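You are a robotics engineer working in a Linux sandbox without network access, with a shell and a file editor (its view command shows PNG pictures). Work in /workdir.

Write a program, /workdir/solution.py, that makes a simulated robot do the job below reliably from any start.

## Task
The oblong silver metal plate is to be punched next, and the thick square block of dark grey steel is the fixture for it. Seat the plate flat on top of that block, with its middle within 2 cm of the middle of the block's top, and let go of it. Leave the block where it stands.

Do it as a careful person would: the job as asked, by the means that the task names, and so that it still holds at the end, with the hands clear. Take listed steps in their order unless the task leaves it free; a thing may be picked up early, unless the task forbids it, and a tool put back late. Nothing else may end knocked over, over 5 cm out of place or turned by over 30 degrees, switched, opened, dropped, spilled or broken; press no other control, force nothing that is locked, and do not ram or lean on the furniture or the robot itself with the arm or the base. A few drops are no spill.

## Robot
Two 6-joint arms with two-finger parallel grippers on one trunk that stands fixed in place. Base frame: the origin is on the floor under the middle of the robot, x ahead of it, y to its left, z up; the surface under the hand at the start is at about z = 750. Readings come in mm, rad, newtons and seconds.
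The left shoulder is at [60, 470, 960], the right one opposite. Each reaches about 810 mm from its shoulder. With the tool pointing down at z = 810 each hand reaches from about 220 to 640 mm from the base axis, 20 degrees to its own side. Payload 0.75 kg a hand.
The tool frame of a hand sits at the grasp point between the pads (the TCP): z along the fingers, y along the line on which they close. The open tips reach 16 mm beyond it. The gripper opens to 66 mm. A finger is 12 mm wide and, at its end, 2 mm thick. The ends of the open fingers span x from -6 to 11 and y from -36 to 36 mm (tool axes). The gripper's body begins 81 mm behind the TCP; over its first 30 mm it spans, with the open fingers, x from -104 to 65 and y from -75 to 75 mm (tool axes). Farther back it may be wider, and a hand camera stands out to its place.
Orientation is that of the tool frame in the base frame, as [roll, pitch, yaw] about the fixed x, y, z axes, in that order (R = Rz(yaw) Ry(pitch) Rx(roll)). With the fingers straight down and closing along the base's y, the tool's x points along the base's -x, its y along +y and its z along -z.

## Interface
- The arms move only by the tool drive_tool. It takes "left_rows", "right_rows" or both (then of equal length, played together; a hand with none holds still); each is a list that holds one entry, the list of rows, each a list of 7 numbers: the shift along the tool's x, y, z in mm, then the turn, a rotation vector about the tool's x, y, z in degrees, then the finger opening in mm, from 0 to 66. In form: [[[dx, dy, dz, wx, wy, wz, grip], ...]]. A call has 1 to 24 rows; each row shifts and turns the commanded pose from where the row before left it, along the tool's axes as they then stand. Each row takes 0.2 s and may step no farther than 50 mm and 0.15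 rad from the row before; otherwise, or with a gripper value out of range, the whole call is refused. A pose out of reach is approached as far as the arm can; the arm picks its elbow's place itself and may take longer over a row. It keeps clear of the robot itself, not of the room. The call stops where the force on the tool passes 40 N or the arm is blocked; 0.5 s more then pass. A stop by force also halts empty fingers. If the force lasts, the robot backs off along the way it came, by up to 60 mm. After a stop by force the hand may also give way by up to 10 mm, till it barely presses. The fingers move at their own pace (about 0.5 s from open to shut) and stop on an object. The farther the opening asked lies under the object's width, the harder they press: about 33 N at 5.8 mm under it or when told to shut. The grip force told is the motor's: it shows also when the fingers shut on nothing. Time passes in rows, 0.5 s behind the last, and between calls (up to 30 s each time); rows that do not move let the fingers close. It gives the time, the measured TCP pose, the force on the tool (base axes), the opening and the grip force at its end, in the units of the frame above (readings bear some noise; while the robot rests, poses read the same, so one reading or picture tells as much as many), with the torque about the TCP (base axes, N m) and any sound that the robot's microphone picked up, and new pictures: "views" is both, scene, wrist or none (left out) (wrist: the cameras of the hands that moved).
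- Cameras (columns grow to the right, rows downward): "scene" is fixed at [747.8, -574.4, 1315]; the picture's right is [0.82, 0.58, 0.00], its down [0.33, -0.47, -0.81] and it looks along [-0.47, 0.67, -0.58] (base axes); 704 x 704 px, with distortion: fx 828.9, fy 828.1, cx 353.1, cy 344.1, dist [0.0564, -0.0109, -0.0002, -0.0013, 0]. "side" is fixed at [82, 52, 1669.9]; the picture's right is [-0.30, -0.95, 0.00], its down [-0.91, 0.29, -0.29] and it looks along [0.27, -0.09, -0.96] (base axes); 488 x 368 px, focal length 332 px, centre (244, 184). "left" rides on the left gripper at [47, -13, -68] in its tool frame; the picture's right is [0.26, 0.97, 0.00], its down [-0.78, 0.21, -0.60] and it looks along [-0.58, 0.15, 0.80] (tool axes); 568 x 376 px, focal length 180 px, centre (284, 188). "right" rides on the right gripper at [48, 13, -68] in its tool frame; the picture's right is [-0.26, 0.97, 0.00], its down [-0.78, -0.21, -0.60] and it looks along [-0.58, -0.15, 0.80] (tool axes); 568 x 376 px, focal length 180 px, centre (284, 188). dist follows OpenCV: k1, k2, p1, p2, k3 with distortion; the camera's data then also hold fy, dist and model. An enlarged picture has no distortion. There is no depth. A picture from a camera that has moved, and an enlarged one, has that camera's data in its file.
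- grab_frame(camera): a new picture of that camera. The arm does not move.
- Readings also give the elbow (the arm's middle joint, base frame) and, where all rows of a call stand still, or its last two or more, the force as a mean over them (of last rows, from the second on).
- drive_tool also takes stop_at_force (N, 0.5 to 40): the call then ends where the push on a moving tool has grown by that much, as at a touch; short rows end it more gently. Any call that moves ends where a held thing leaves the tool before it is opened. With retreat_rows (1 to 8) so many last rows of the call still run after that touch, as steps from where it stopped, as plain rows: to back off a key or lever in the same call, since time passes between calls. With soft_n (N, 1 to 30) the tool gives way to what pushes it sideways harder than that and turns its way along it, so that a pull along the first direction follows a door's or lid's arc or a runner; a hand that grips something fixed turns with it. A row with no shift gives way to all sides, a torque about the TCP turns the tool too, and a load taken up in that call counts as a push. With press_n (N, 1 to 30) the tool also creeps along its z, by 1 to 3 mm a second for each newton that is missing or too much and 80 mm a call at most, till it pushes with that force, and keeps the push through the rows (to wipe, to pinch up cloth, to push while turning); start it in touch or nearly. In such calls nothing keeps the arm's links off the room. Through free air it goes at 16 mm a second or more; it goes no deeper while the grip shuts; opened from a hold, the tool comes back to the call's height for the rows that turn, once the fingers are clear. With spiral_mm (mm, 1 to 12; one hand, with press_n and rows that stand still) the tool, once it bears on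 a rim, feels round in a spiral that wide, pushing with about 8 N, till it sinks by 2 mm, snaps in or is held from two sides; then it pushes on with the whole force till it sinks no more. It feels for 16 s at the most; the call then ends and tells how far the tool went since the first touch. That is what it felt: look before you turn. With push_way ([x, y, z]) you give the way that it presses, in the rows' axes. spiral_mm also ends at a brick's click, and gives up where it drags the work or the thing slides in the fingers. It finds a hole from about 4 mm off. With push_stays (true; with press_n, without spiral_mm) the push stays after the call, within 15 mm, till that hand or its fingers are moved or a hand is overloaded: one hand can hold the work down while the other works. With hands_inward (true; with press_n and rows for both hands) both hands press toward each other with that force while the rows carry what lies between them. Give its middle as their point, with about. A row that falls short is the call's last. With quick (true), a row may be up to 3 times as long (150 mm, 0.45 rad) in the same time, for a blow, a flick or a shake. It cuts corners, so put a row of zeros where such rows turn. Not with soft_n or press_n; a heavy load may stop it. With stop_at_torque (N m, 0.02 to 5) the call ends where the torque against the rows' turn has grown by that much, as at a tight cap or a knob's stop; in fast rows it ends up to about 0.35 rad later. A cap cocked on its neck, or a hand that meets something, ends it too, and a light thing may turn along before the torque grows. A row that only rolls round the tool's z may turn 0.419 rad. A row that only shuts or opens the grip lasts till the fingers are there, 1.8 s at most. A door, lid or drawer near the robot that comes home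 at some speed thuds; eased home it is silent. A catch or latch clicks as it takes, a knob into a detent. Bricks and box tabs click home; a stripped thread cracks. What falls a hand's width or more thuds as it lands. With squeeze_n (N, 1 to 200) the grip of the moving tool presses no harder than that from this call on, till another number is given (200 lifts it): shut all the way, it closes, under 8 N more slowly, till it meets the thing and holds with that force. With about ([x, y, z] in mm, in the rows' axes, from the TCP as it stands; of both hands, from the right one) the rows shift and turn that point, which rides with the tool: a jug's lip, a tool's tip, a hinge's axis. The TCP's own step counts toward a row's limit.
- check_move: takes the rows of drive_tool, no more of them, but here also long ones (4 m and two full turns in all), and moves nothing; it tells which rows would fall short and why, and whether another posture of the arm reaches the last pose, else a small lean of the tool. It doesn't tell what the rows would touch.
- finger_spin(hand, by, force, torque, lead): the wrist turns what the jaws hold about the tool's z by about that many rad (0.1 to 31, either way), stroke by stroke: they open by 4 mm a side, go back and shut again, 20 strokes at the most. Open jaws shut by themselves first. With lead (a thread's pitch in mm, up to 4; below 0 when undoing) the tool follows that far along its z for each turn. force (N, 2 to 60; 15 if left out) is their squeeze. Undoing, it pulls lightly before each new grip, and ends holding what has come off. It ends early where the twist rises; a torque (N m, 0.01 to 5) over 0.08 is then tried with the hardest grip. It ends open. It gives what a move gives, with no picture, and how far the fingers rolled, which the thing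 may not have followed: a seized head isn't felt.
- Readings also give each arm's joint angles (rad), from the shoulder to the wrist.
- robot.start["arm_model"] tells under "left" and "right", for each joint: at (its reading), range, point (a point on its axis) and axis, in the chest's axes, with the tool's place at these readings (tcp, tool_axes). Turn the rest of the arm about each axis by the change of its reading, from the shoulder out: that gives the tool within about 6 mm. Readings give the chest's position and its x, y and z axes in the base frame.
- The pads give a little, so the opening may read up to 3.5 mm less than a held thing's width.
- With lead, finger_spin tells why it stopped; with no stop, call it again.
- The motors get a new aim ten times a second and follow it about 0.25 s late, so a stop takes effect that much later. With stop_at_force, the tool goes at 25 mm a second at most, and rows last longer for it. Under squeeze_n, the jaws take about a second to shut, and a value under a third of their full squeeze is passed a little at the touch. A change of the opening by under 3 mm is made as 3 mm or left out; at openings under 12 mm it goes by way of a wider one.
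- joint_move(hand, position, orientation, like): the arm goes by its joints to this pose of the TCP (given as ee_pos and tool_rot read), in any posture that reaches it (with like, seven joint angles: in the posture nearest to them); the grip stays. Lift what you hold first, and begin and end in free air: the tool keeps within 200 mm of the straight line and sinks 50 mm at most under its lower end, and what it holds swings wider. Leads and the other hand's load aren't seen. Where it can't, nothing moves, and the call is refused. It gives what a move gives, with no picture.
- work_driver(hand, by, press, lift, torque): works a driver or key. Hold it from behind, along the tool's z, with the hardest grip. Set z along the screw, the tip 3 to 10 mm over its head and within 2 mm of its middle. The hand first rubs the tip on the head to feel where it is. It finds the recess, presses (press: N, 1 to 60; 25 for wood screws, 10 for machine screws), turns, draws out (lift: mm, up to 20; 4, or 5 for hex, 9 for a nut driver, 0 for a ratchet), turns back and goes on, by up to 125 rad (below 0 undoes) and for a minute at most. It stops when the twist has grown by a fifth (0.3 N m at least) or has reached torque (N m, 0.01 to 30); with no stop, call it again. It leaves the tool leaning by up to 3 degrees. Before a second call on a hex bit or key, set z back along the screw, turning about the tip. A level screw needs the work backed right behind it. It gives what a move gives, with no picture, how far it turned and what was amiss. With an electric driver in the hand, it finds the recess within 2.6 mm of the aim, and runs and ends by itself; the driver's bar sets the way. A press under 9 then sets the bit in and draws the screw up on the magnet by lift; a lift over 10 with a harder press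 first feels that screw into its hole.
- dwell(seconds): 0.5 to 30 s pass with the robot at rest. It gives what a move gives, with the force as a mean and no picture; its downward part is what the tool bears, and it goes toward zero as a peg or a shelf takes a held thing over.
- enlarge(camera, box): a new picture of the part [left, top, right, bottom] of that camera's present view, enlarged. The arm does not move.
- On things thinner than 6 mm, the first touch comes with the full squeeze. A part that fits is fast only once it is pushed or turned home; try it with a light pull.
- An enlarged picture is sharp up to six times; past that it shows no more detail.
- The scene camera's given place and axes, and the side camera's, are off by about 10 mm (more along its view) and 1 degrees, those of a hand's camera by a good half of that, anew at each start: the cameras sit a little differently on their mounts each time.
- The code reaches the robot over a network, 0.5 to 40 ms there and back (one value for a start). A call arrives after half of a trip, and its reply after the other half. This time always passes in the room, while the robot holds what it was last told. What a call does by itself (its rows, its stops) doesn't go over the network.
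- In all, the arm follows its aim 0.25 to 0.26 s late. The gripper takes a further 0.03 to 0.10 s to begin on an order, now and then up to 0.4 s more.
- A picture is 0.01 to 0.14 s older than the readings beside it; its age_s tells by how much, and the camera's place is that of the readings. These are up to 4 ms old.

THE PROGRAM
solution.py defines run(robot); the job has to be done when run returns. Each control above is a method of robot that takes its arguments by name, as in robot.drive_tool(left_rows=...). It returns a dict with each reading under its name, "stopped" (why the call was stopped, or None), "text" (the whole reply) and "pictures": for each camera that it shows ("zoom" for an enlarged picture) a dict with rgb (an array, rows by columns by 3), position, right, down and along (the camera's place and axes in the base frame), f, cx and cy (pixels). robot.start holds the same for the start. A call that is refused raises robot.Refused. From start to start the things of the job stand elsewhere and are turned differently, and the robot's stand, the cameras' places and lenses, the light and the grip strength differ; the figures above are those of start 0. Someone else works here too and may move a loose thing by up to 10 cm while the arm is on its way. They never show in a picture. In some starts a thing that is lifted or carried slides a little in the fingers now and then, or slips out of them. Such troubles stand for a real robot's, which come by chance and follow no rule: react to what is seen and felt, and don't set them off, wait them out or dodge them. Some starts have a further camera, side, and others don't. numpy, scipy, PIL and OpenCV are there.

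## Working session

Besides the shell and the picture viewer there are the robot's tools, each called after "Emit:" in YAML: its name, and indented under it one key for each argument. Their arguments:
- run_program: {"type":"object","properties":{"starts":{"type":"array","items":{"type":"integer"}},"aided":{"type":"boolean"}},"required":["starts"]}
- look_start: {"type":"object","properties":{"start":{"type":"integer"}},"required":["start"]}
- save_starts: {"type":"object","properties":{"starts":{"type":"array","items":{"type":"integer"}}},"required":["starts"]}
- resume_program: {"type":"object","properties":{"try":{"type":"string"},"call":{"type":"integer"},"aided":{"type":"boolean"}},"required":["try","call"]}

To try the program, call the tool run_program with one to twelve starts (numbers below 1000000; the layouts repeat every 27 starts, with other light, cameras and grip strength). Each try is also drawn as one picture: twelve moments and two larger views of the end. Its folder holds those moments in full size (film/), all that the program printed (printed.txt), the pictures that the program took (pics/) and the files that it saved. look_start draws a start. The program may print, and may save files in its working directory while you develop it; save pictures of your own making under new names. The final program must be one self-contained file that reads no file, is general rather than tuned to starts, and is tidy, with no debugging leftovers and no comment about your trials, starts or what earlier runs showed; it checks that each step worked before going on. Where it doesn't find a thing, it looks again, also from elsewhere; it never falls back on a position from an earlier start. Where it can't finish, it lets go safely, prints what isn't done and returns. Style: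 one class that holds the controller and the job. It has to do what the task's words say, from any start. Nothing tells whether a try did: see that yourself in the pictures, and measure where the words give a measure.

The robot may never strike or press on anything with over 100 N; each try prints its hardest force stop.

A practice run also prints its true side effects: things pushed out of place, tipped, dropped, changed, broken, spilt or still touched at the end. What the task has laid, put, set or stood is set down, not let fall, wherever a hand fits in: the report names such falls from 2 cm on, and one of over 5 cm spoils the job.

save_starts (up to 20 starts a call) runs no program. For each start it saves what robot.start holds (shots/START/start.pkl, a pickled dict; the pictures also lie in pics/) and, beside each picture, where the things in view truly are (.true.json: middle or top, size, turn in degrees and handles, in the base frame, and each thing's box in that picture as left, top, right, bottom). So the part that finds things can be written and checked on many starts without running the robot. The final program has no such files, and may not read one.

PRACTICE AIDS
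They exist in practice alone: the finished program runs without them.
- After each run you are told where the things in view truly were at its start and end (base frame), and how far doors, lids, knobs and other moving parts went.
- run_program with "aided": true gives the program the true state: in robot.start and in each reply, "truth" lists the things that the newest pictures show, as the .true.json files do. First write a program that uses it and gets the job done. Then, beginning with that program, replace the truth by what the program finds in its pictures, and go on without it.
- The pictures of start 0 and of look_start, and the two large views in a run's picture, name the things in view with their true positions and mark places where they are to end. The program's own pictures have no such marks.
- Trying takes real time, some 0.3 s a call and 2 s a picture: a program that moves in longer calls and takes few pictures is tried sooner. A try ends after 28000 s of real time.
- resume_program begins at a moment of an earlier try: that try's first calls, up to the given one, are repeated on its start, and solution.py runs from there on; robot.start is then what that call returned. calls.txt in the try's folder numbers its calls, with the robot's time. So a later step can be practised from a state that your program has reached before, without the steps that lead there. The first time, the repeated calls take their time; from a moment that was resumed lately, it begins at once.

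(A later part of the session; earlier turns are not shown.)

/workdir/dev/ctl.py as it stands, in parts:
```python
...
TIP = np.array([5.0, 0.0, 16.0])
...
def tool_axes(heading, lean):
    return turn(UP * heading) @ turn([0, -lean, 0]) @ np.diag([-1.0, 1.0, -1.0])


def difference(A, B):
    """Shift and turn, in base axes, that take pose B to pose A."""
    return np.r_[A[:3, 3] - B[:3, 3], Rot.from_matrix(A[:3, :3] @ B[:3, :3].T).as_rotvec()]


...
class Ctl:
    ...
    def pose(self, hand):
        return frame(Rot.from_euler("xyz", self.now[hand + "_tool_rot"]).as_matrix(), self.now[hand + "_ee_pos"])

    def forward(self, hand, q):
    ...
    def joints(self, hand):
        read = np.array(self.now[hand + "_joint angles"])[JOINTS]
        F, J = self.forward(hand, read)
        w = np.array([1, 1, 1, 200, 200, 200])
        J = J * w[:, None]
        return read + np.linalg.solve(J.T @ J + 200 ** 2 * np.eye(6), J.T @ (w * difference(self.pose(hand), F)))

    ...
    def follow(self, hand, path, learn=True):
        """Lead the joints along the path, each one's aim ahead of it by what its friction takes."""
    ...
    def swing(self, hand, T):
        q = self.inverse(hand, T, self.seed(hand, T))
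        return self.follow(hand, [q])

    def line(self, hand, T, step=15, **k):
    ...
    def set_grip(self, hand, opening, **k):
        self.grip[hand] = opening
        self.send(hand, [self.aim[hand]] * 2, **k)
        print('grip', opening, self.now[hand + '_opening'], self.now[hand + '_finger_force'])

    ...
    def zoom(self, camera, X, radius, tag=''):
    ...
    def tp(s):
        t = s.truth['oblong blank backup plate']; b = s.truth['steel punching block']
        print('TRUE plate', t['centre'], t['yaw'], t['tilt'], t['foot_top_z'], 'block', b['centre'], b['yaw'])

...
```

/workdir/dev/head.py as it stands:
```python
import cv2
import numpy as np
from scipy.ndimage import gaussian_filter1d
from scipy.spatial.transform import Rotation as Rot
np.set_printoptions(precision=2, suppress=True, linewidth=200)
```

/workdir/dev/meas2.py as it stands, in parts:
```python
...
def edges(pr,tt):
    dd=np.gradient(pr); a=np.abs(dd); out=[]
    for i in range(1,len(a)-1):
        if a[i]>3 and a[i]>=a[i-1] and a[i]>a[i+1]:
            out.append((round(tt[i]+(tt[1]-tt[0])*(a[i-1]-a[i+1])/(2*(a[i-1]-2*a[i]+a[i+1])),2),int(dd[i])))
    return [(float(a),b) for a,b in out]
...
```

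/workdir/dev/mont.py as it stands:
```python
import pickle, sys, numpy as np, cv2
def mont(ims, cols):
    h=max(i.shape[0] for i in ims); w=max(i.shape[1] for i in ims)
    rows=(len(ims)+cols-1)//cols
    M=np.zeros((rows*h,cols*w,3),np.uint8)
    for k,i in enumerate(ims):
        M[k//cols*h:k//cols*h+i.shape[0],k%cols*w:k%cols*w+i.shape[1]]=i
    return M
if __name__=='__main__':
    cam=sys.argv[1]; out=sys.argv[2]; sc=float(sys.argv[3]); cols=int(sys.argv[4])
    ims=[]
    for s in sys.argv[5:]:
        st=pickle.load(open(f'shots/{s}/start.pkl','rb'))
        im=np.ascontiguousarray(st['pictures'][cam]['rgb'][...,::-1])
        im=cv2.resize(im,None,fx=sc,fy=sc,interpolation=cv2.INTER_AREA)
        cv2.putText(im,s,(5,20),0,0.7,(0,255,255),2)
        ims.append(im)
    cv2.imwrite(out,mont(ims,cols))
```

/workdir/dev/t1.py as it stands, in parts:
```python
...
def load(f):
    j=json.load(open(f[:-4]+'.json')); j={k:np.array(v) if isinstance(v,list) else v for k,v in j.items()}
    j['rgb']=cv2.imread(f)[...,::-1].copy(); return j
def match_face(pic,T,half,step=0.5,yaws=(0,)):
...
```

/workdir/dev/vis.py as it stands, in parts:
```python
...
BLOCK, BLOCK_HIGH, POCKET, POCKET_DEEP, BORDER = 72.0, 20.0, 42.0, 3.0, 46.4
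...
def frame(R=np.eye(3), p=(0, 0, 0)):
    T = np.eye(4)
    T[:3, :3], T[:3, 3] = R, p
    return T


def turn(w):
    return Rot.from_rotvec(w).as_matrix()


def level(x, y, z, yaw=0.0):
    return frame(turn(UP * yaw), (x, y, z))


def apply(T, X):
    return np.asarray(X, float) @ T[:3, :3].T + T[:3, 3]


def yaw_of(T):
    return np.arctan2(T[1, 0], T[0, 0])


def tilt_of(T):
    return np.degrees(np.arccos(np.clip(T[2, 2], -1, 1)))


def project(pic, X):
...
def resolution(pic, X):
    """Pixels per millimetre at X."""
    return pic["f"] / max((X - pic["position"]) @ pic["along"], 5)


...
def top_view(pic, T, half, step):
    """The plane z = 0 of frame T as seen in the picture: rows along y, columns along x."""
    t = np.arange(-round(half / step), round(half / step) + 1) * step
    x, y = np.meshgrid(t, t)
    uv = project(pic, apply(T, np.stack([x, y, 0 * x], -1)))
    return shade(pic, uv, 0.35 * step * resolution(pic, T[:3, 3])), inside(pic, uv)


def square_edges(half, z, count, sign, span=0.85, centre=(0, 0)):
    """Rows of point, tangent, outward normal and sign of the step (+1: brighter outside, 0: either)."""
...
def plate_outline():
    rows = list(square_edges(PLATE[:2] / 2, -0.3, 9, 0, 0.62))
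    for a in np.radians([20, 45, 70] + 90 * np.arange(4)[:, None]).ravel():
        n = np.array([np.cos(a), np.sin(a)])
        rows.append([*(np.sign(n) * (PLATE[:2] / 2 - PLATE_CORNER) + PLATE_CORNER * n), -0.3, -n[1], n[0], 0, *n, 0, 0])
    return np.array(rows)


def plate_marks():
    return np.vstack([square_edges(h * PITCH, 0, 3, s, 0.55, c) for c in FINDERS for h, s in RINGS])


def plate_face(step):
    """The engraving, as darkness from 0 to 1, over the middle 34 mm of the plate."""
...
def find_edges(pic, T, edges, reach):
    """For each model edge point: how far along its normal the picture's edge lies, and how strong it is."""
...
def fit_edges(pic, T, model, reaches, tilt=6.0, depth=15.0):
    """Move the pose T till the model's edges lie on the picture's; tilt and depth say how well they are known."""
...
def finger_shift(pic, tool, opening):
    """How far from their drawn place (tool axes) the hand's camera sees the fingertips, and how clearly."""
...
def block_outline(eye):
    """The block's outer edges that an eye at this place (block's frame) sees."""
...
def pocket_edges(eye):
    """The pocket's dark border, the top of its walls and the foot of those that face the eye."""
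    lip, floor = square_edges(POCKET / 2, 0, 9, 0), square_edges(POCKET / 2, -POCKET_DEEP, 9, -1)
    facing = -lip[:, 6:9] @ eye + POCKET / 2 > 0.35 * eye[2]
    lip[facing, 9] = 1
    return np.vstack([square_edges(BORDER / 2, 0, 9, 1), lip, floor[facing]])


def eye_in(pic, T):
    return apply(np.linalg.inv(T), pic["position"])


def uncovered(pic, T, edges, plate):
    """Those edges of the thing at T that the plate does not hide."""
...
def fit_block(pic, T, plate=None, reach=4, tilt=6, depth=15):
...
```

```bash
cd /workdir && cat >> dev/vis.py <<'E'


def search_edges(pic, T, edges, wide, deep, twist, step, count=4):
    """The poses near T at which most of the model's edges lie on steps in brightness."""
    sigma = max(0.55 * step * resolution(pic, T[:3, 3]), 0.6)
    grey = cv2.GaussianBlur(np.log(pic["rgb"].mean(2, dtype=np.float32) + 15), (0, 0), sigma)
    slope = np.dstack([cv2.Sobel(grey, cv2.CV_32F, *d, scale=0.3 * sigma) for d in ((1, 0), (0, 1))])
    along = project(pic, apply(T, edges[:, :3] + 0.1 * edges[:, 3:6])) - project(pic, apply(T, edges[:, :3]))
    along /= np.linalg.norm(along, axis=1, keepdims=True) + 1e-9
    ray = T[:3, 3] - pic["position"]
    ray /= np.linalg.norm(ray)
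    side = np.cross(ray, pic["down"])
    side /= np.linalg.norm(side)
    distance = np.linalg.norm(T[:3, 3] - pic["position"])
    spread = lambda half, step: np.arange(-round(half / step), round(half / step) + 1) * step
    shifts = np.stack(np.meshgrid(spread(wide, step), spread(wide, step), spread(deep, step * distance / 45)), -1)
    shifts = shifts.reshape(-1, 3) @ np.array([side, np.cross(ray, side), ray])
    found = []
    for yaw in spread(np.radians(twist), step / 35):
        M = T @ level(0, 0, 0, yaw)
        for part in np.array_split(shifts, 1 + len(shifts) // 8000):
            g = cv2.remap(slope, project(pic, apply(M, edges[:, :3]) + part[:, None]).astype(np.float32), None, cv2.INTER_LINEAR)
            rise = abs(g[..., 0] * along[:, 1] - g[..., 1] * along[:, 0]) - abs(g[..., 0] * along[:, 0] + g[..., 1] * along[:, 1])
            score = (np.maximum(rise, 0) / (abs(rise) + 0.25)).mean(1)
            found += [(score[i], level(*part[i]) @ M) for i in np.argsort(-score)[:150]]
    best = []
    for score, M in sorted(found, key=lambda c: -c[0]):
        spots = project(pic, apply(M, edges[::7, :3]))
        if all(abs(spots - other).max() > 5 * sigma for _, _, other in best):
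            best.append((score, M, spots))
            if len(best) == count:
                break
    return [(score, M) for score, M, _ in best]
E
cat > dev/t7.py <<'E'
exec(open('dev/t1.py').read().split("if __name__")[0])
import sys
sys.path.insert(0,'dev')
from mont import mont
log=pickle.load(open('runs/006_start7/log.pkl','rb')); ims=[]
def draw(pic,T,E,hit,sc=1.5):
    im=(255*(pic['rgb'][...,::-1]/255)**0.6).astype(np.uint8); im=cv2.resize(im,None,fx=sc,fy=sc)
    for u,h in zip(project(pic,apply(T,E[:,:3])),hit): 
        if abs(u).max()<3000: cv2.circle(im,tuple(((u+.5)*sc*16-8).astype(int).tolist()),20,(0,255,0) if h else (0,0,255),-1,cv2.LINE_AA,4)
    return im
marks=plate_marks(); out=plate_outline()
for l in log:
    if l['tag'] in('sb','b80','c45','c20','c10','c0','open','after','sa'):
        pic=l['pic']; tb=l['truth']['steel punching block']; tp=l['truth']['oblong blank backup plate']
        P=None
        if l['tag'][0] in 'coa' or l['tag']=='sa':
            m,P=match_face(pic,level(*tp['centre'][:2],tp['centre'][2]+2,np.radians(tp['yaw'])),25,yaws=np.radians([-4,0,4]))
            P,hit,seen=fit_edges(pic,P,lambda T:np.vstack([marks,out]),(2,1.2,0.8,0.5))
            P,hit,seen=fit_edges(pic,P,lambda T:marks,(0.5,0.4),20,50)
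        T0=level(*tb['centre'][:2],770,np.radians(tb['yaw']))
        t=time.time()
        E=np.vstack([block_outline(eye_in(pic,T0)),square_edges(POCKET/2,0,6,0)])
        c=search_edges(pic,T0,uncovered(pic,T0,E,P),20,20,7,2)
        t=time.time()-t
        res=[]
        for sc,T1 in c:
            T,hit,seen=fit_block(pic,T1,P); res.append((hit.sum(),T))
            print('     ',round(sc,3),T1[:3,3],T[:3,3],hit.sum(),seen.sum())
        T=max(res,key=lambda r:r[0])[1]
        E=np.vstack([uncovered(pic,T,block_outline(eye_in(pic,T)),P),uncovered(pic,T,pocket_edges(eye_in(pic,T)),P)])
        off,st,seen=find_edges(pic,T,E,0.7)
        print(l['tag'],round(t,2),T[:3,3],np.degrees(Rot.from_matrix(T[:3,:3]).as_euler('ZYX')))
        if P is not None:
            D=np.linalg.inv(T)@P; print('    plate',round(m,2),D[:3,3],np.degrees(Rot.from_matrix(D[:3,:3]).as_euler('ZYX')),tp['centre'],tp['tilt'])
        im=draw(pic,T,E,(abs(off)<0.3)&(st>.015),1 if l['cam']!='scene' else 376/704); ims.append(im)
cv2.imwrite('dev/m1.png',mont(ims,3))
E
python dev/t7.py
```

```text
      0.486 [331.34 148.26 780.13] [330.48 147.63 780.87] 153 178
      0.398 [330.05 148.14 781.65] [330.45 147.63 780.85] 155 178
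      0.35 [360.02 142.05 803.96] [356.06 143.19 800.21] 97 178
      0.343 [340.37 147.08 769.3 ] [340.64 146.61 770.32] 70 178
sb 0.1 [330.45 147.63 780.85] [-50.1   -0.13  -1.01]
      0.342 [342.   138.88 764.16] [341.42 138.46 764.88] 113 129
      0.31 [339. 137. 770.] [341.42 138.46 764.88] 113 129
      0.304 [352.02 142.04 754.35] [351.08 140.73 752.69] 85 136
      0.289 [344.41 137.66 765.  ] [341.42 138.46 764.88] 113 129
b80 0.15 [341.42 138.46 764.88] [-48.79  -2.12   0.83]
      0.368 [340.51 138.33 764.39] [339.71 139.63 765.16] 100 118
      0.302 [346.7  137.95 754.01] [346.16 138.93 754.13] 60 129
      0.301 [335.84 140.05 769.16] [337.22 139.77 768.99] 67 108
      0.298 [338.15 138.8  770.2 ] [339.71 139.63 765.16] 100 118
c45 0.15 [339.71 139.63 765.16] [-48.36  -1.93   2.12]
    plate 0.45 [ 5.62 -0.59 51.52] [-179.73   -1.19    2.22] [342.0, 131.0, 819.0] 2
      0.424 [338.63 139.81 764.14] [337.68 140.2  764.89] 88 96
      0.332 [341.28 139.5  759.31] [337.68 140.2  764.88] 89 96
      0.325 [339.13 145.87 753.9 ] [339.51 146.61 753.14] 73 104
      0.315 [347.84 139.31 751.15] [350.24 138.69 747.89] 72 101
c20 0.13 [337.68 140.2  764.88] [-48.47  -2.64   2.32]
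    plate 0.46 [ 5.59 -1.31 23.46] [-179.34   -2.22    2.37] [341.0, 132.0, 791.0] 3
      0.387 [338.84 139.92 764.42] [337.52 140.67 764.69] 86 105
      0.362 [337.69 139.54 762.82] [337.52 140.67 764.69] 86 105
      0.357 [334.   141.57 767.52] [335.14 140.71 767.9 ] 65 105
      0.319 [351.13 139.27 748.17] [351.99 138.42 747.48] 60 93
c10 0.18 [337.52 140.67 764.69] [-48.17  -2.18   1.26]
    plate 0.46 [ 4.91 -2.42 12.58] [-179.56   -1.88    1.63] [341.0, 132.0, 780.0] 3
      0.378 [335.08 139.94 767.17] [336.93 140.88 764.4 ] 97 111
      0.345 [338.98 139.97 764.62] [336.93 140.88 764.39] 97 111
      0.329 [338.08 144.72 759.49] [338.14 144.88 757.89] 57 97
      0.321 [334.2  141.72 767.41] [336.82 140.64 764.9 ] 78 110
c0 0.18 [336.93 140.88 764.4 ] [-48.17  -2.26   1.1 ]
    plate 0.47 [ 3.73 -0.37  6.11] [-179.51   -2.31    0.92] [341.0, 134.0, 773.0] 3
      0.402 [335.07 139.96 767.2 ] [336.89 140.71 764.42] 82 92
      0.352 [338.94 139.97 764.64] [336.9  140.71 764.42] 82 92
      0.345 [334.2  141.74 767.45] [336.9  140.71 764.42] 82 92
      0.338 [338.01 144.72 759.53] [337.98 144.76 757.97] 58 90
open 0.2 [336.89 140.71 764.42] [-48.22  -2.34   1.05]
    plate 0.4 [ 3.29 -2.35  4.96] [-179.7    -0.16   -1.76] [341.0, 134.0, 772.0] 5
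      0.358 [341.22 140.63 764.95] [340.59 139.16 764.93] 70 78
      0.328 [341.99 138.79 764.76] [340.59 139.16 764.93] 70 78
      0.315 [337.42 136.45 768.91] [340.59 139.16 764.93] 70 78
      0.315 [349.54 142.93 755.38] [350.16 142.65 755.56] 47 68
after 0.13 [340.59 139.16 764.93] [-48.65  -2.18   0.89]
    plate 0.56 [3.28 0.   3.97] [-179.72    4.11   -2.85] [341.0, 134.0, 772.0] 5
      0.533 [331.34 148.26 780.13] [330.32 147.64 780.7 ] 115 123
      0.398 [331.34 148.26 780.13] [330.3  147.63 780.69] 115 123
      0.349 [301.32 146.37 757.16] [298.68 147.79 755.81] 50 103
      0.334 [340.37 147.08 769.3 ] [338.86 147.98 768.84] 57 133
sa 0.06 [330.32 147.64 780.7 ] [-50.11  -0.23  -0.89]
    plate 0.61 [6.76 3.24 8.15] [-179.96    4.22   -2.58] [341.0, 134.0, 772.0] 5
```

View /workdir/dev/m1.png

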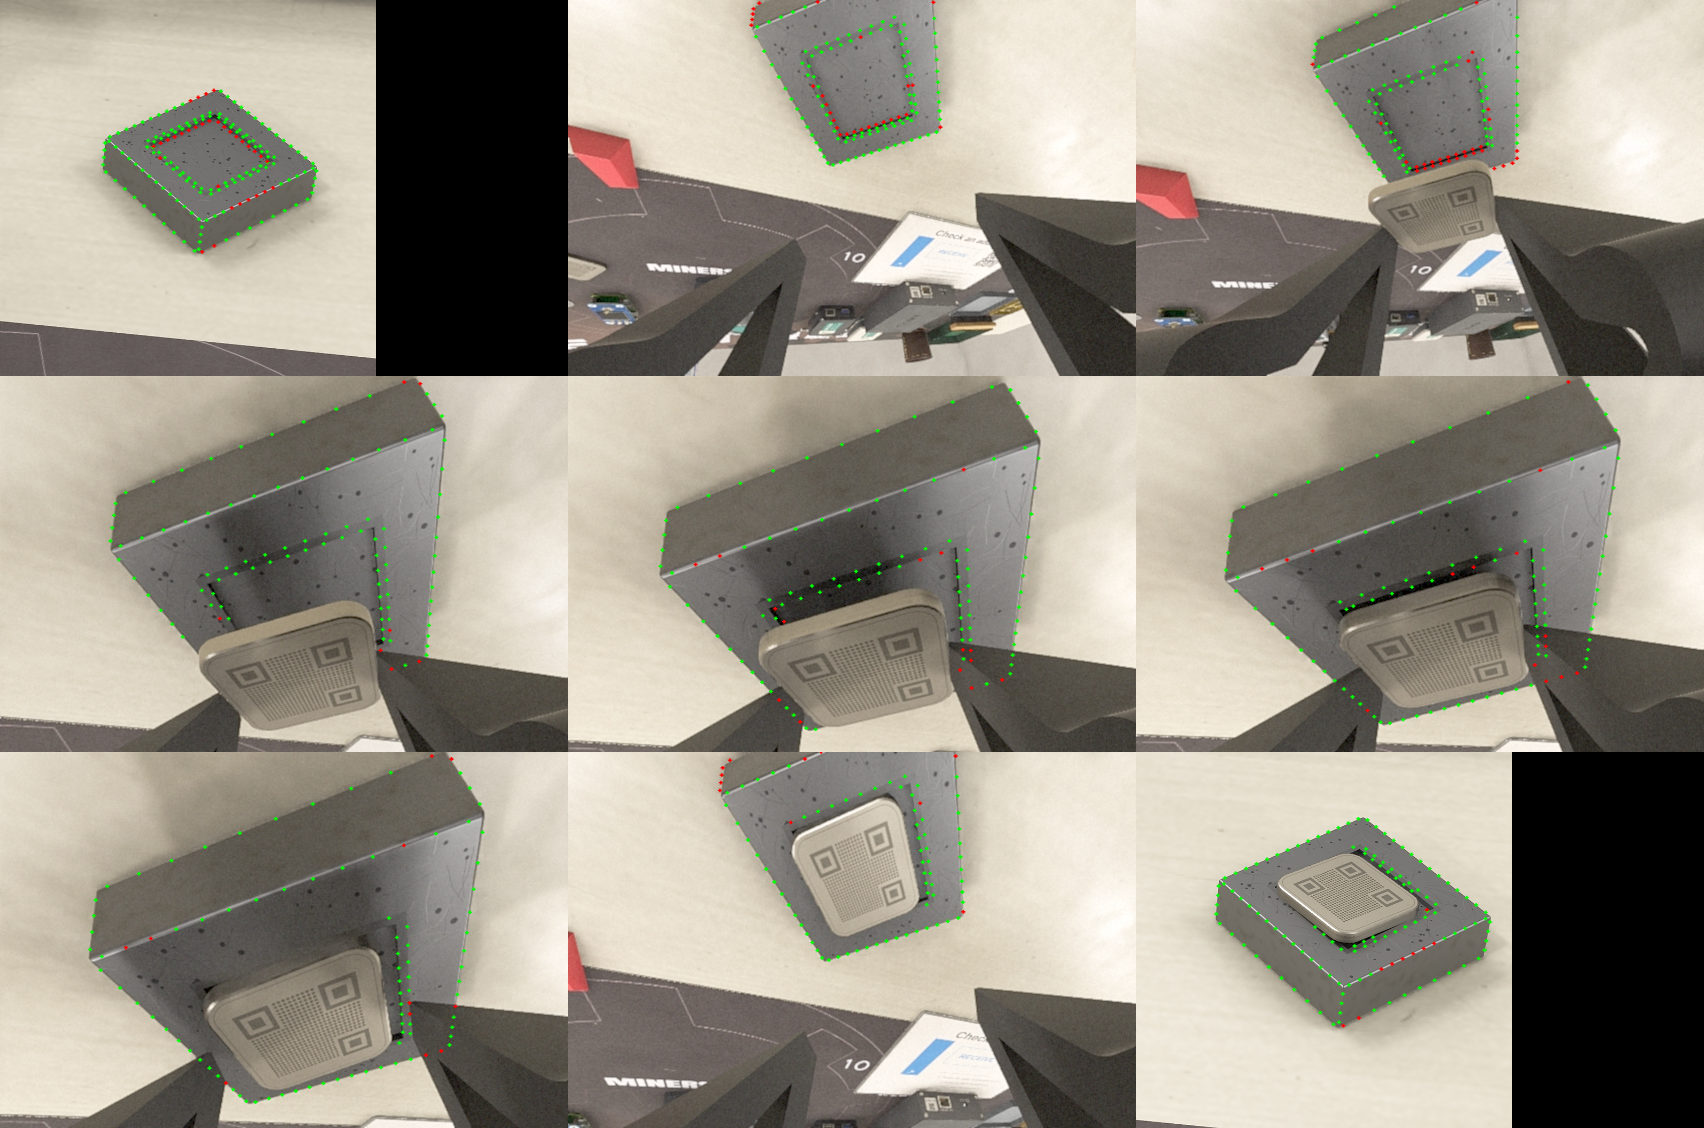

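```bash
cd /workdir && cat > dev/t8.py <<'E'
exec(open('dev/t1.py').read().split("if __name__")[0])
import sys
sys.path.insert(0,'dev')
from mont import mont
log=pickle.load(open('runs/006_start7/log.pkl','rb')); ims=[]
marks=plate_marks(); out=plate_outline()
face=-plate_face(0.25)
def ncc(pic,T):
    v,ok=top_view(pic,T,17,0.25)
    v=v-cv2.GaussianBlur(v,(0,0),16); f=face-cv2.GaussianBlur(face,(0,0),16)
    return np.corrcoef(v.ravel(),f.ravel())[0,1]
for l in log:
    if l['tag'] in('sp','p110','p40','p12','shut','c45','c20','c0','open','after','sa'):
        pic=l['pic']; tp=l['truth']['oblong blank backup plate']
        T0=level(*tp['centre'][:2],tp['centre'][2]+2,np.radians(tp['yaw']))
        t=time.time()
        c=search_edges(pic,T0,np.vstack([marks[1::3],out]),20,20,6,1.2)
        print(l['tag'],round(time.time()-t,2))
        res=[]
        for sc,T1 in c:
            P,hit,seen=fit_edges(pic,T1,lambda T:np.vstack([marks,out]),(1.5,1.2,1,0.8,0.5),20,50)
            P,hit,seen=fit_edges(pic,P,lambda T:marks,(0.5,0.4),20,50)
            print('     ',round(sc,3),T1[:3,3],P[:3,3],np.degrees(Rot.from_matrix(P[:3,:3]).as_euler('ZYX')),hit.sum(),seen.sum(),round(ncc(pic,P),2)); res.append((ncc(pic,P),P))
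        P=max(res,key=lambda r:r[0])[1]
        v,_=top_view(pic,P,24,0.125); v=np.clip((v-np.percentile(v,3))/(np.percentile(v,99)-np.percentile(v,3)),0,1)*255
        im=cv2.cvtColor(v.astype(np.uint8),cv2.COLOR_GRAY2BGR)
        for e in np.vstack([marks,out]): cv2.circle(im,tuple(((e[:2]+24)*8*16).astype(int).tolist()),16,(0,0,255),-1,cv2.LINE_AA,4)
        ims.append(im)
f=cv2.resize(((1+face)*255).astype(np.uint8),None,fx=2,fy=2); ims.append(cv2.cvtColor(cv2.copyMakeBorder(f,55,55,55,55,0),cv2.COLOR_GRAY2BGR))
cv2.imwrite('dev/m1.png',mont(ims,4))
E
python dev/t8.py
```

```text
sp 0.27
      0.619 [581.55 -42.64 778.22] [576.24 -43.73 771.43] [141.77   0.27   0.77] 108 108 0.58
      0.487 [570.58 -45.08 763.23] [576.24 -43.73 771.43] [141.77   0.27   0.77] 108 108 0.58
      0.379 [559.61 -47.51 748.23] [568.5  -45.09 759.5 ] [139.55  -3.09  -4.58] 65 108 0.38
      0.35 [583.64 -38.7  775.77] [584.66 -37.76 777.91] [139.98   1.63  -2.92] 46 108 0.06
p110 0.64
      0.41 [585.2  -49.77 744.15] [584.75 -50.29 745.86] [143.73   1.47   0.18] 65 65 0.43
      0.341 [582.22 -52.7  753.22] [584.75 -50.29 745.86] [143.73   1.47   0.18] 65 65 0.43
      0.338 [587.62 -47.72 740.1 ] [585.6  -48.93 745.45] [144.2    7.83   7.35] 67 78 0.34
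      0.319 [586.13 -49.19 744.64] [584.75 -50.29 745.86] [143.73   1.47   0.18] 65 65 0.43
p40 0.8
      0.582 [581.02 -45.45 746.65] [580.83 -46.45 747.45] [143.84   2.48   1.1 ] 108 108 0.66
      0.468 [581.77 -46.37 746.54] [580.83 -46.45 747.45] [143.84   2.48   1.1 ] 108 108 0.66
      0.44 [577.96 -49.93 750.09] [579.47 -48.31 748.35] [143.59   2.75  -5.01] 61 108 0.38
      0.383 [585.63 -44.21 742.03] [586.02 -43.49 741.33] [146.02  -0.29  -3.06] 67 108 0.1
p12 1.01
      0.537 [579.86 -45.44 749.85] [580.9  -45.18 748.47] [143.9    2.53   0.92] 108 108 0.67
      0.444 [579.93 -46.81 748.85] [580.9  -45.18 748.47] [143.9    2.53   0.92] 108 108 0.67
      0.389 [583.23 -40.99 744.  ] [580.97 -45.1  748.37] [143.9    2.52   0.85] 95 108 0.66
      0.383 [584.44 -44.77 746.37] [585.22 -43.52 744.87] [146.1    0.2   -1.58] 63 108 0.09
shut 1.08
      0.505 [581.28 -46.34 748.85] [581.65 -45.96 748.29] [144.13   2.64   1.05] 108 108 0.68
      0.354 [584.38 -40.84 744.32] [585.53 -41.08 743.97] [144.2    2.6   -2.25] 72 108 0.27
      0.352 [587.   -43.45 745.17] [585.53 -44.92 746.21] [145.93   1.22  -0.32] 68 108 0.11
      0.351 [581.98 -47.32 748.79] [581.5  -47.86 749.33] [137.45  -0.92   0.21] 45 108 0.15
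c45 1.0
      0.449 [338.72 133.77 818.26] [340.43 135.08 816.78] [131.96   0.74   0.12] 108 108 0.74
      0.32 [343.45 140.75 835.44] [344.42 141.07 835.43] [138.26  -1.99  -1.09] 19 108 -0.07
      0.317 [341.09 140.87 836.81] [343.62 141.81 835.98] [133.8   -0.96  -1.03] 28 108 -0.03
      0.3 [336.73 131.54 818.39] [338.67 133.43 816.64] [132.08   2.52  -2.32] 58 108 0.32
c20 0.93
      0.463 [338.96 135.61 788.01] [338.98 135.33 788.5 ] [132.28   0.45   0.08] 108 108 0.76
      0.329 [333.86 131.5  791.64] [336.99 133.59 789.12] [132.71  -0.13  -3.35] 76 108 0.41
      0.315 [340.07 134.69 788.91] [340.65 135.21 788.57] [126.18   0.05  -0.42] 70 108 0.29
      0.305 [333.36 132.58 791.76] [335.82 134.45 789.65] [125.07   0.61   0.68] 75 108 0.26
c0 1.09
      0.409 [338.96 137.64 770.04] [338.89 137.95 770.64] [132.37  -0.04  -0.16] 108 108 0.76
      0.341 [343.51 142.29 770.87] [344.6  143.25 770.39] [133.01  -0.54  -0.45] 64 108 0.16
      0.34 [333.86 133.53 773.66] [336.61 135.97 771.36] [132.75  -0.12  -4.65] 57 108 0.32
      0.333 [338.46 138.73 770.17] [338.05 139.03 770.66] [125.15   5.3   -1.12] 79 108 0.32
open 0.99
      0.393 [337.05 136.64 770.34] [338.42 137.92 769.  ] [131.92   6.46  -3.74] 108 108 0.73
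      0.348 [329.28 134.99 776.74] [329.82 134.75 776.8 ] [134.65  -3.23  -2.27] 55 108 -0.01
      0.322 [330.64 129.96 779.52] [331.62 130.25 778.68] [134.56  -1.79  -1.44] 52 108 -0.09
      0.322 [324.46 126.82 782.34] [325.47 127.75 781.74] [129.25   4.75  -0.62] 45 108 -0.07
after 0.58
      0.558 [341.47 135.8  770.39] [342.61 136.77 769.02] [131.57   6.3   -3.75] 108 108 0.73
      0.459 [342.41 136.11 771.07] [342.61 136.77 769.02] [131.57   6.3   -3.74] 108 108 0.73
      0.385 [336.9  136.04 776.66] [334.77 134.3  780.11] [135.22  -0.28   5.88] 67 108 0.17
      0.381 [338.21 132.7  776.36] [342.6  136.77 769.03] [131.57   6.29  -3.72] 108 108 0.73
sa 0.18
      0.46 [315.39 146.44 770.65] [337.23 144.64 788.83] [129.99   4.45  -1.69] 108 108 0.61
      0.38 [332.57 146.38 785.14] [340.37 145.75 791.38] [131.23   0.59  -2.08] 68 108 0.1
      0.35 [334.89 147.79 782.49] [337.95 147.75 784.68] [128.49  -2.3   -1.28] 51 108 -0.04
      0.34 [351.27 142.88 797.5 ] [350.57 143.04 797.41] [134.41  -1.36  -2.72] 66 108 0.11
```

View /workdir/dev/m1.png

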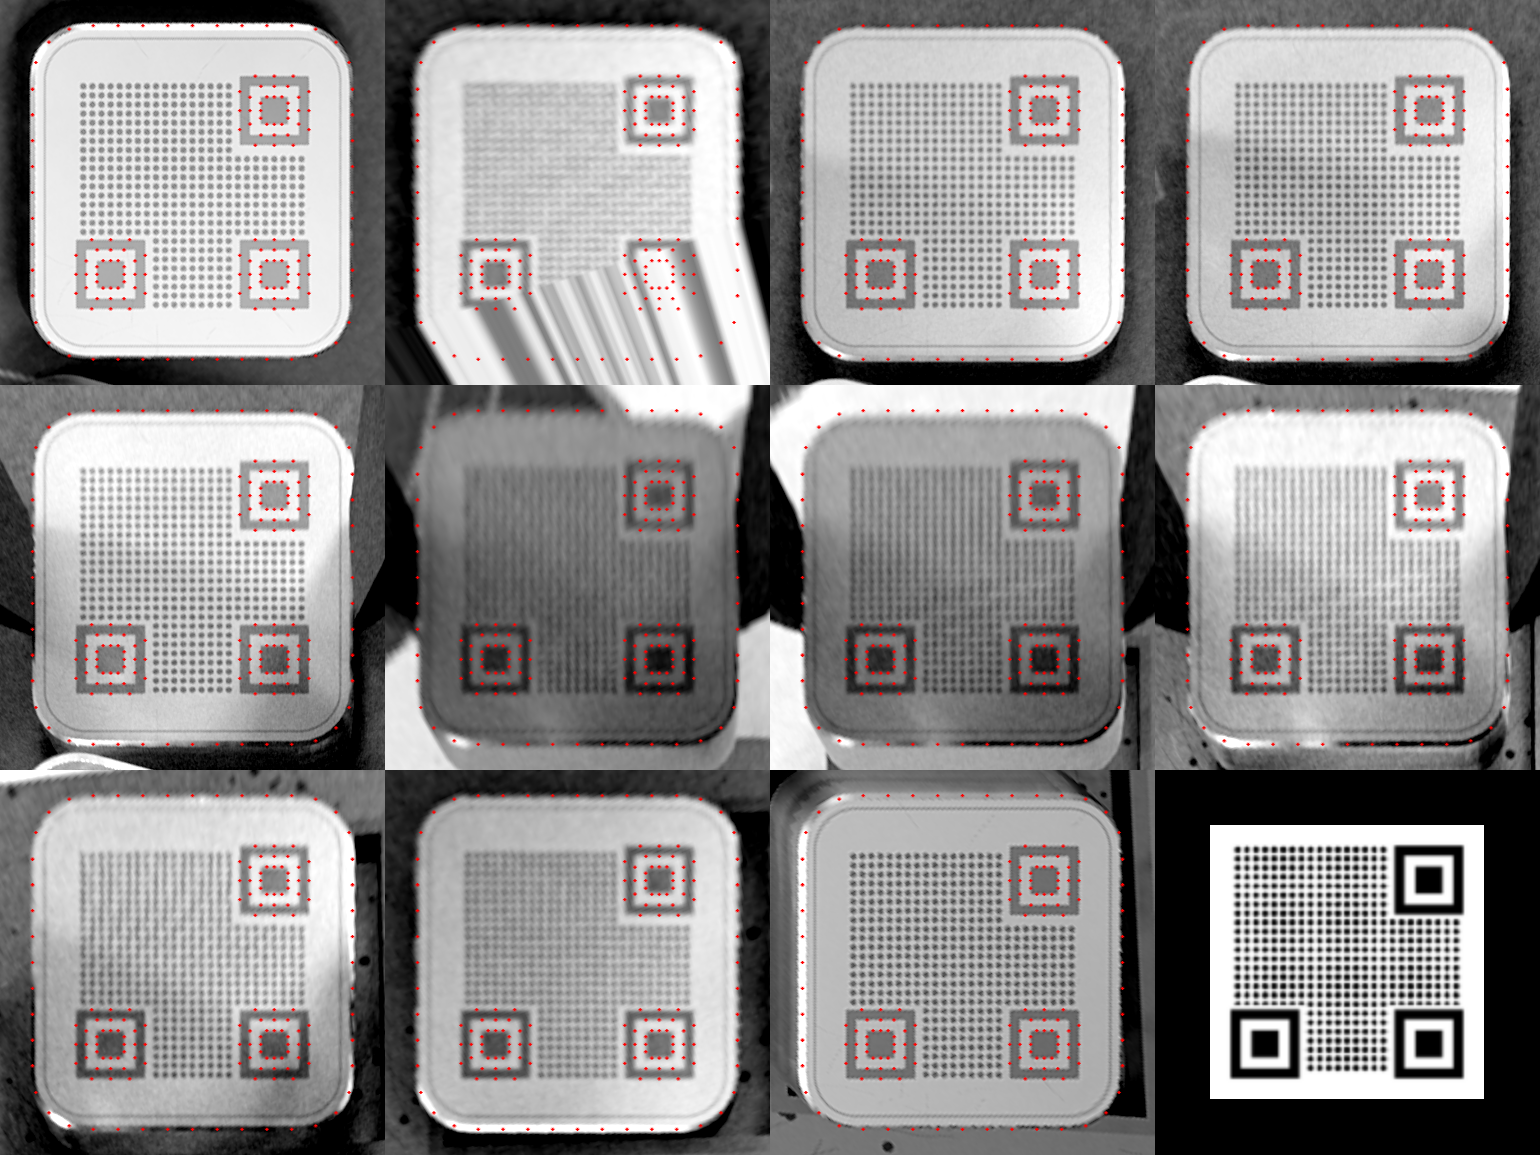

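```bash
cd /workdir && cat > dev/e4.py <<'E'
import pickle
MARKS, OUTLINE = plate_marks(), plate_outline()
def eul(T): return np.degrees(Rot.from_matrix(T[:3,:3]).as_euler('ZYX'))
def fit_plate(pic,T):
    T=fit_edges(pic,T,lambda T:np.vstack([MARKS,OUTLINE]),(1.5,1.2,1,0.8,0.5),20,50)[0]
    T,hit,seen=fit_edges(pic,T,lambda T:MARKS,(0.5,0.4),20,50)
    return T,hit.mean()
def loc_plate(pic,T,wide):
    best=fit_plate(pic,T)
    if best[1]>0.93: return best
    for sc,T1 in search_edges(pic,T,np.vstack([MARKS[1::3],OUTLINE]),wide,wide,6,1.2):
        r=fit_plate(pic,T1)
        if r[1]>best[1]: best=r
        if best[1]>0.93: break
    return best
def loc_block(pic,T,P,wide):
    E=np.vstack([block_outline(eye_in(pic,T)),square_edges(POCKET/2,0,6,0)])
    res=[fit_block(pic,T1,P) for sc,T1 in search_edges(pic,T,uncovered(pic,T,E,P),wide,wide,7,2,3)]
    T,hit,seen=max(res,key=lambda r:r[1].sum())
    return T,hit.sum()/max(seen.sum(),1)
def ease(s,h,T,tol=0.4,n=6):
    w=np.array([10,10,6,60,60,400.])
    for i in range(n):
        e=difference(T,s.pose(h))
        if np.linalg.norm(e[:2])<tol and abs(e[2])<2*tol and abs(e[5])<0.005: break
        q=s.joints(h); J=s.forward(h,q)[1]*w[:,None]
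        cost=np.array([200,60,500 if np.linalg.norm(e[:3])<12 else 20,30,20,20.])
        dq=np.linalg.solve(J.T@J+np.diag(cost**2),J.T@(w*e))
        if abs(dq[2])<0.003:
            cost[2]=1e6; dq=np.linalg.solve(J.T@J+np.diag(cost**2),J.T@(w*e))
        s.follow(h,[q+dq])
    e=difference(T,s.pose(h)); print('ease',i,e[:3],np.degrees(e[3:]))
def run(robot):
    s=Ctl(robot)
    try: job(s)
    finally: pickle.dump(s.log,open('log.pkl','wb'))
def job(s):
    tp=s.truth['oblong blank backup plate']; tb=s.truth['steel punching block']
    P=level(*tp['centre'][:2],755,np.radians(tp['yaw'])); Bk=level(*tb['centre'][:2],770,np.radians(tb['yaw']))
    h='right' if P[1,3]<100 else 'left'; o='left' if h=='right' else 'right'; sg=1 if o=='left' else -1
    shift,sc=finger_shift(s.pictures[h],s.pose(h),66); print('shift',shift,sc)
    tip=TIP+shift
    if abs(s.pose(o)[1,3])<470: s.swing(o,frame(tool_axes(0,0),(390,470*sg,1000)))
    S=s.model[h]['points'][1]
    def head(T):
        r=np.arctan2(*(T[:2,3]-S[:2])[::-1]); a=yaw_of(T)
        return a+np.round((r-a)/(np.pi/2))*np.pi/2
    def at(T,hd,lean,z,back=0,x=0,y=0):
        R=tool_axes(hd-yaw_of(T),lean)
        return T@frame(R,np.array([x,y,z])-R@(tip+[0,0,back]))
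    def plate(P,wide,tag):
        pic=s.zoom(h,P[:3,3],28+wide,tag); P,q=loc_plate(pic,P,wide); print(tag,round(q,2),P[:3,3],eul(P)); return P
    def both(P,B,tag,wide=8):
        pic=s.zoom(h,B[:3,3],60+wide,tag); P,q=loc_plate(pic,P,wide); B,r=loc_block(pic,B,P,wide)
        D=np.linalg.inv(B)@P; print(tag,round(q,2),round(r,2),'B',B[:3,3],eul(B),'rel',D[:3,3],eul(D)); s.tp(); return P,B
    lean=np.radians(36 if h=='right' else 20)
    hb=head(Bk); hp=head(P)
    s.swing(h,at(P,hp,lean,0,110))
    P=plate(P,25,'p110')
    for z,b in((0,45),(12,0),(5,0)):
        s.line(h,at(P,hp,lean,z,b))
        P=plate(P,10,f'p{z}')
    ease(s,h,at(P,hp,lean,3),0.8,3)
    s.line(h,at(P,hp,lean,-6),step=4,learn=False)
    s.set_grip(h,0)
    P=plate(P,10,'shut'); s.tp()
    H=np.linalg.inv(s.pose(h))@P
    print('in hand',H[:3,3]-tip)
    s.line(h,level(0,0,55)@s.pose(h),step=8)
    Bk=Bk@level(0,0,0,yaw_of(P)+hb-hp-yaw_of(Bk))
    s.line(h,level(0,0,40)@Bk@np.linalg.inv(H),step=30)
    pitch=frame(turn([-np.radians(0),0,0]))
    for z in(20,10,7):
        P,Bk=both(s.pose(h)@H,Bk,f'c{z}',20 if z==20 else 8)
        H=np.linalg.inv(s.pose(h))@P
        G=Bk@level(0,0,z)@pitch@np.linalg.inv(H)
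        if z>9: s.line(h,G,step=8)
        if z<12: ease(s,h,G)
    for z in(5,4,3,2):
        P,Bk=both(s.pose(h)@H,Bk,f'd{z}')
        H=np.linalg.inv(s.pose(h))@P
        ease(s,h,Bk@level(0,0,z)@pitch@np.linalg.inv(H),0.3,3)
    P,Bk=both(s.pose(h)@H,Bk,'low')
    s.set_grip(h,50)
    P,Bk=both(P,Bk,'open')
    for k in range(3):
        s.line(h,at(Bk,hb,lean,10,50),step=8)
        P,Bk=both(P,Bk,f'after{k}')
        D=np.linalg.inv(Bk)@P
        if tilt_of(D)<1.5 and D[2,3]<2.3: break
        s.set_grip(h,0)
        way=np.array([D[0,2],D[1,2]]); way/=np.linalg.norm(way); print('way',way)
        c=D[:2,3]
        s.line(h,at(Bk,hb,lean,12,0,*c),step=8)
        s.line(h,at(Bk,hb,lean,-2,0,*c),step=4,learn=False)
        P,Bk=both(P,Bk,f'press{k}')
        for j in(2,4,6):
            s.line(h,at(Bk,hb,lean,-2,0,*(c+j*way)),step=4,learn=False)
            P,Bk=both(P,Bk,f'drag{k}{j}')
        s.line(h,level(0,0,25)@s.pose(h),step=8)
        s.set_grip(h,60)
    s.swing(h,frame(tool_axes(0,0),(390,-470*sg,1000)))
    s.zoom('scene',Bk[:3,3],70,'sa')
E
cat dev/head.py dev/vis.py dev/ctl.py dev/e4.py > solution.py
```

```text
(no output)
```

Emit:
run_program:
  starts: [7]
  aided: true

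```text
start 7: the program ran to its end; ended at 112 s after 97 calls; force stops 0; side effects: none; picture: runs/007_start7/film.png
truly, at the start (base frame, mm): oblong blank backup plate middle [583.0, -48.0, 753.0], turned 143.0 degrees; punching block seat top [339.0, 137.0, 767.0], turned 41.0 degrees; steel punching block middle [339.0, 137.0, 760.0], turned -49.0 degrees; touchscreen wallet side button middle [481.0, -107.0, 757.0], slid to -0.0 (shut 0.0, open 0.0); black touchscreen wallet middle [516.0, -137.0, 756.0], turned -169.0 degrees; red display wedge middle [444.0, 15.0, 759.0], turned 180.0 degrees; orange opening pick middle [527.0, -104.0, 751.0], turned 176.0 degrees; laminated guide board middle [507.0, 330.0, 752.0], turned 180.0 degrees; round power plug middle [509.0, -235.0, 755.0], turned 90.0 degrees; clear usb dongle middle [558.0, -77.0, 755.0], turned 68.0 degrees; cased miner reset button middle [606.0, 50.0, 778.0], slid to -0.0 (shut 0.0, open 1.0); handwritten note card middle [595.0, -129.0, 751.0], turned -176.0 degrees; cased miner page button middle [623.0, 55.0, 778.0], slid to -0.0 (shut 0.0, open 1.0); cased miner middle [640.0, 88.0, 772.0], turned -165.0 degrees; cased miner fan middle [661.0, 94.0, 784.0], turned to 0.0 degrees (shut 0.0, open 360.0); grey node computer middle [637.0, 342.0, 772.0], turned 178.0 degrees
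truly, at the end (base frame, mm): oblong blank backup plate middle [348.0, 147.0, 772.0], turned 131.0 degrees; punching block seat top [338.0, 138.0, 767.0], turned 41.0 degrees; chip card reader middle [500.0, -516.0, 771.0], turned 180.0 degrees; white charging plug middle [511.0, -435.0, 754.0], turned 90.0 degrees; centre punch tip middle [473.0, 595.0, 758.0], slid to -0.0 (shut 0.0, open 12.0); rubber stamp middle [460.0, -630.0, 790.0], turned -90.0 degrees; laminated guide board middle [507.0, 330.0, 752.0], turned 180.0 degrees; automatic centre punch middle [533.0, 595.0, 758.0], turned 180.0 degrees; teal chip card middle [620.0, -530.0, 753.0], turned 180.0 degrees; blue card tray middle [620.0, -530.0, 756.0], turned 180.0 degrees; white charging lead middle [622.0, -390.0, 753.0]; round power plug middle [509.0, -235.0, 755.0], turned 90.0 degrees; grey plate tray middle [640.0, 535.0, 757.0], turned 180.0 degrees; grey node computer middle [637.0, 342.0, 772.0], turned 178.0 degrees; round power lead middle [622.0, -281.0, 753.0]; voucher card middle [615.0, -660.0, 751.0], turned 180.0 degrees
truly, parts that move: touchscreen wallet side button slides from 0 (shut) to 0 (open) mm: -0 at the start, -0 to -0 on the way, -0 at the end; cased miner reset button slides from 0 (shut) to 1 (open) mm: -0 at the start, -0 to -0 on the way, -0 at the end; cased miner page button slides from 0 (shut) to 1 (open) mm: -0 at the start, -0 to -0 on the way, -0 at the end; cased miner fan turns from 0 (shut) to 360 (open) degrees: 0 at the start, 0 to 0 on the way, 0 at the end; centre punch tip slides from 0 (shut) to 12 (open) mm: -0 at the start, -0 to -0 on the way, -0 at the end; wallet on key slides from 0 (shut) to 1 (open) mm: -0 at the start, -0 to -0 on the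 way, -0 at the end; wallet ok key slides from 0 (shut) to 1 (open) mm: -0 at the start, -0 to -0 on the way, -0 at the end; wallet down key slides from 0 (shut) to 1 (open) mm: -0 at the start, -0 to -0 on the way, -0 at the end
31.0 5 [767.0, 776.0] block [338.0, 138.0, 760.0] -49.0
  mv [ 0 -1 -1  1  1 -1] dq [  0. -44.   0.  24.  38. -32.] e [ -2. -41.  -0.  18.  -5. -11.] miss [-2.4  0.9 -0.2] [-0.  0.  0.] F [2.9, 8.0, -8.2]
grip 60 60.0 0.1
  mv [ 1 -1  1 -1 -1  1] dq [  31. -152.  238.  -68.  -38.  104.] e [  1. -40.  13.   7.  -6.  -3.] miss [-0.3  1.8  2.5] [0.3 0.  0. ] F [7.6, 25.8, -6.8]
after2 1.0 0.91 B [337.8  144.14 766.92] [132.13   1.88  -2.78] rel [  0.28 -11.35   3.59] [-0.23  0.26 -3.56]
TRUE plate [347.0, 146.0, 771.0] 131.0 5 [767.0, 775.0] block [338.0, 138.0, 760.0] -49.0
grip 0 0.0 25.5
way [0.08 1.  ]
  mv [-1  1 -1  1  1 -1] dq [ -44.  205. -263.   40.   12.  -76.] e [-3.  1.  7.  0. -8.  9.] miss [-0.  -0.4 -2.5] [-0.3  0.5  0.2] F [-10.4, -29.7, 4.2]
  mv [ 1  1  1 -1 -1  1] dq [  1.  22.   1. -30. -24.  32.] e [  2.  10.  13.   2. -13.  14.] miss [0.6 0.  5. ] [-0.3 -0.1  0.4] F [-5.8, -19.6, 9.6]
press2 0.98 0.89 B [335.81 143.09 765.19] [131.57   2.14  -1.07] rel [  0.8  -13.19   4.45] [ 0.3   0.18 -5.6 ]
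TRUE plate [348.0, 148.0, 772.0] 131.0 5 [767.0, 776.0] block [338.0, 138.0, 760.0] -49.0
  mv [ 1  1 -1  1  1 -1] dq [  3.  14. -17.  28.  27. -15.] e [ 3.  7. 14. 22. -8. -3.] miss [3.2 1.8 7. ] [ 0.4 -0.8 -0. ] F [-8.4, -28.1, 8.1]
drag22 0.96 0.89 B [336.16 143.02 765.13] [131.46   2.14  -1.  ] rel [  0.77 -13.01   4.51] [ 0.28  0.18 -5.66]
TRUE plate [348.0, 148.0, 772.0] 131.0 5 [767.0, 776.0] block [338.0, 138.0, 760.0] -49.0
  mv [ 1 -1  1  1 -1  1] dq [ 3. -3. 24.  8. -8.  4.] e [  3. -36.  25.   9. -12.   5.] miss [2.8 2.  7.1] [ 0.3 -0.4  0.1] F [10.3, 31.4, -6.0]
drag24 0.93 0.87 B [336.13 142.86 765.  ] [132.     2.22  -1.55] rel [  0.85 -12.81   4.52] [-0.19  0.06 -4.93]
TRUE plate [348.0, 147.0, 772.0] 131.0 5 [767.0, 776.0] block [338.0, 138.0, 760.0] -49.0
  mv [ 1 -1  1 -1 -1  1] dq [  6. -10.  46. -27. -28.  37.] e [  4. -32.  16.   7.  -6.   4.] miss [2.5 1.3 6.7] [ 0.4 -0.3  0.1] F [10.4, 30.2, -6.1]
drag26 0.87 0.87 B [335.73 143.17 765.13] [131.64   2.18  -1.1 ] rel [  0.55 -12.27   4.42] [ 0.18  0.1  -5.59]
TRUE plate [348.0, 147.0, 772.0] 131.0 5 [767.0, 776.0] block [338.0, 138.0, 760.0] -49.0
  mv [ 0 -1 -1  1  1 -1] dq [ -0. -43.  -1.  26.  39. -35.] e [ -0. -40.   3.  14.   0.  -5.] miss [-2.6  1.8 -0.2] [ 0.2 -0.1  0.3] F [9.1, 25.7, -8.0]
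grip 60 60.0 0.2
  mv [-1 -1  1  1  1 -1] dq [-1250. -1093.   989.   522.   621.  -816.] e [  5. -15.   4. -14.   4.  13.] miss [-1.6  2.1  6.4] [ 1.4 -1.5  0.1] F [15.7, 1.7, 2.6]
```

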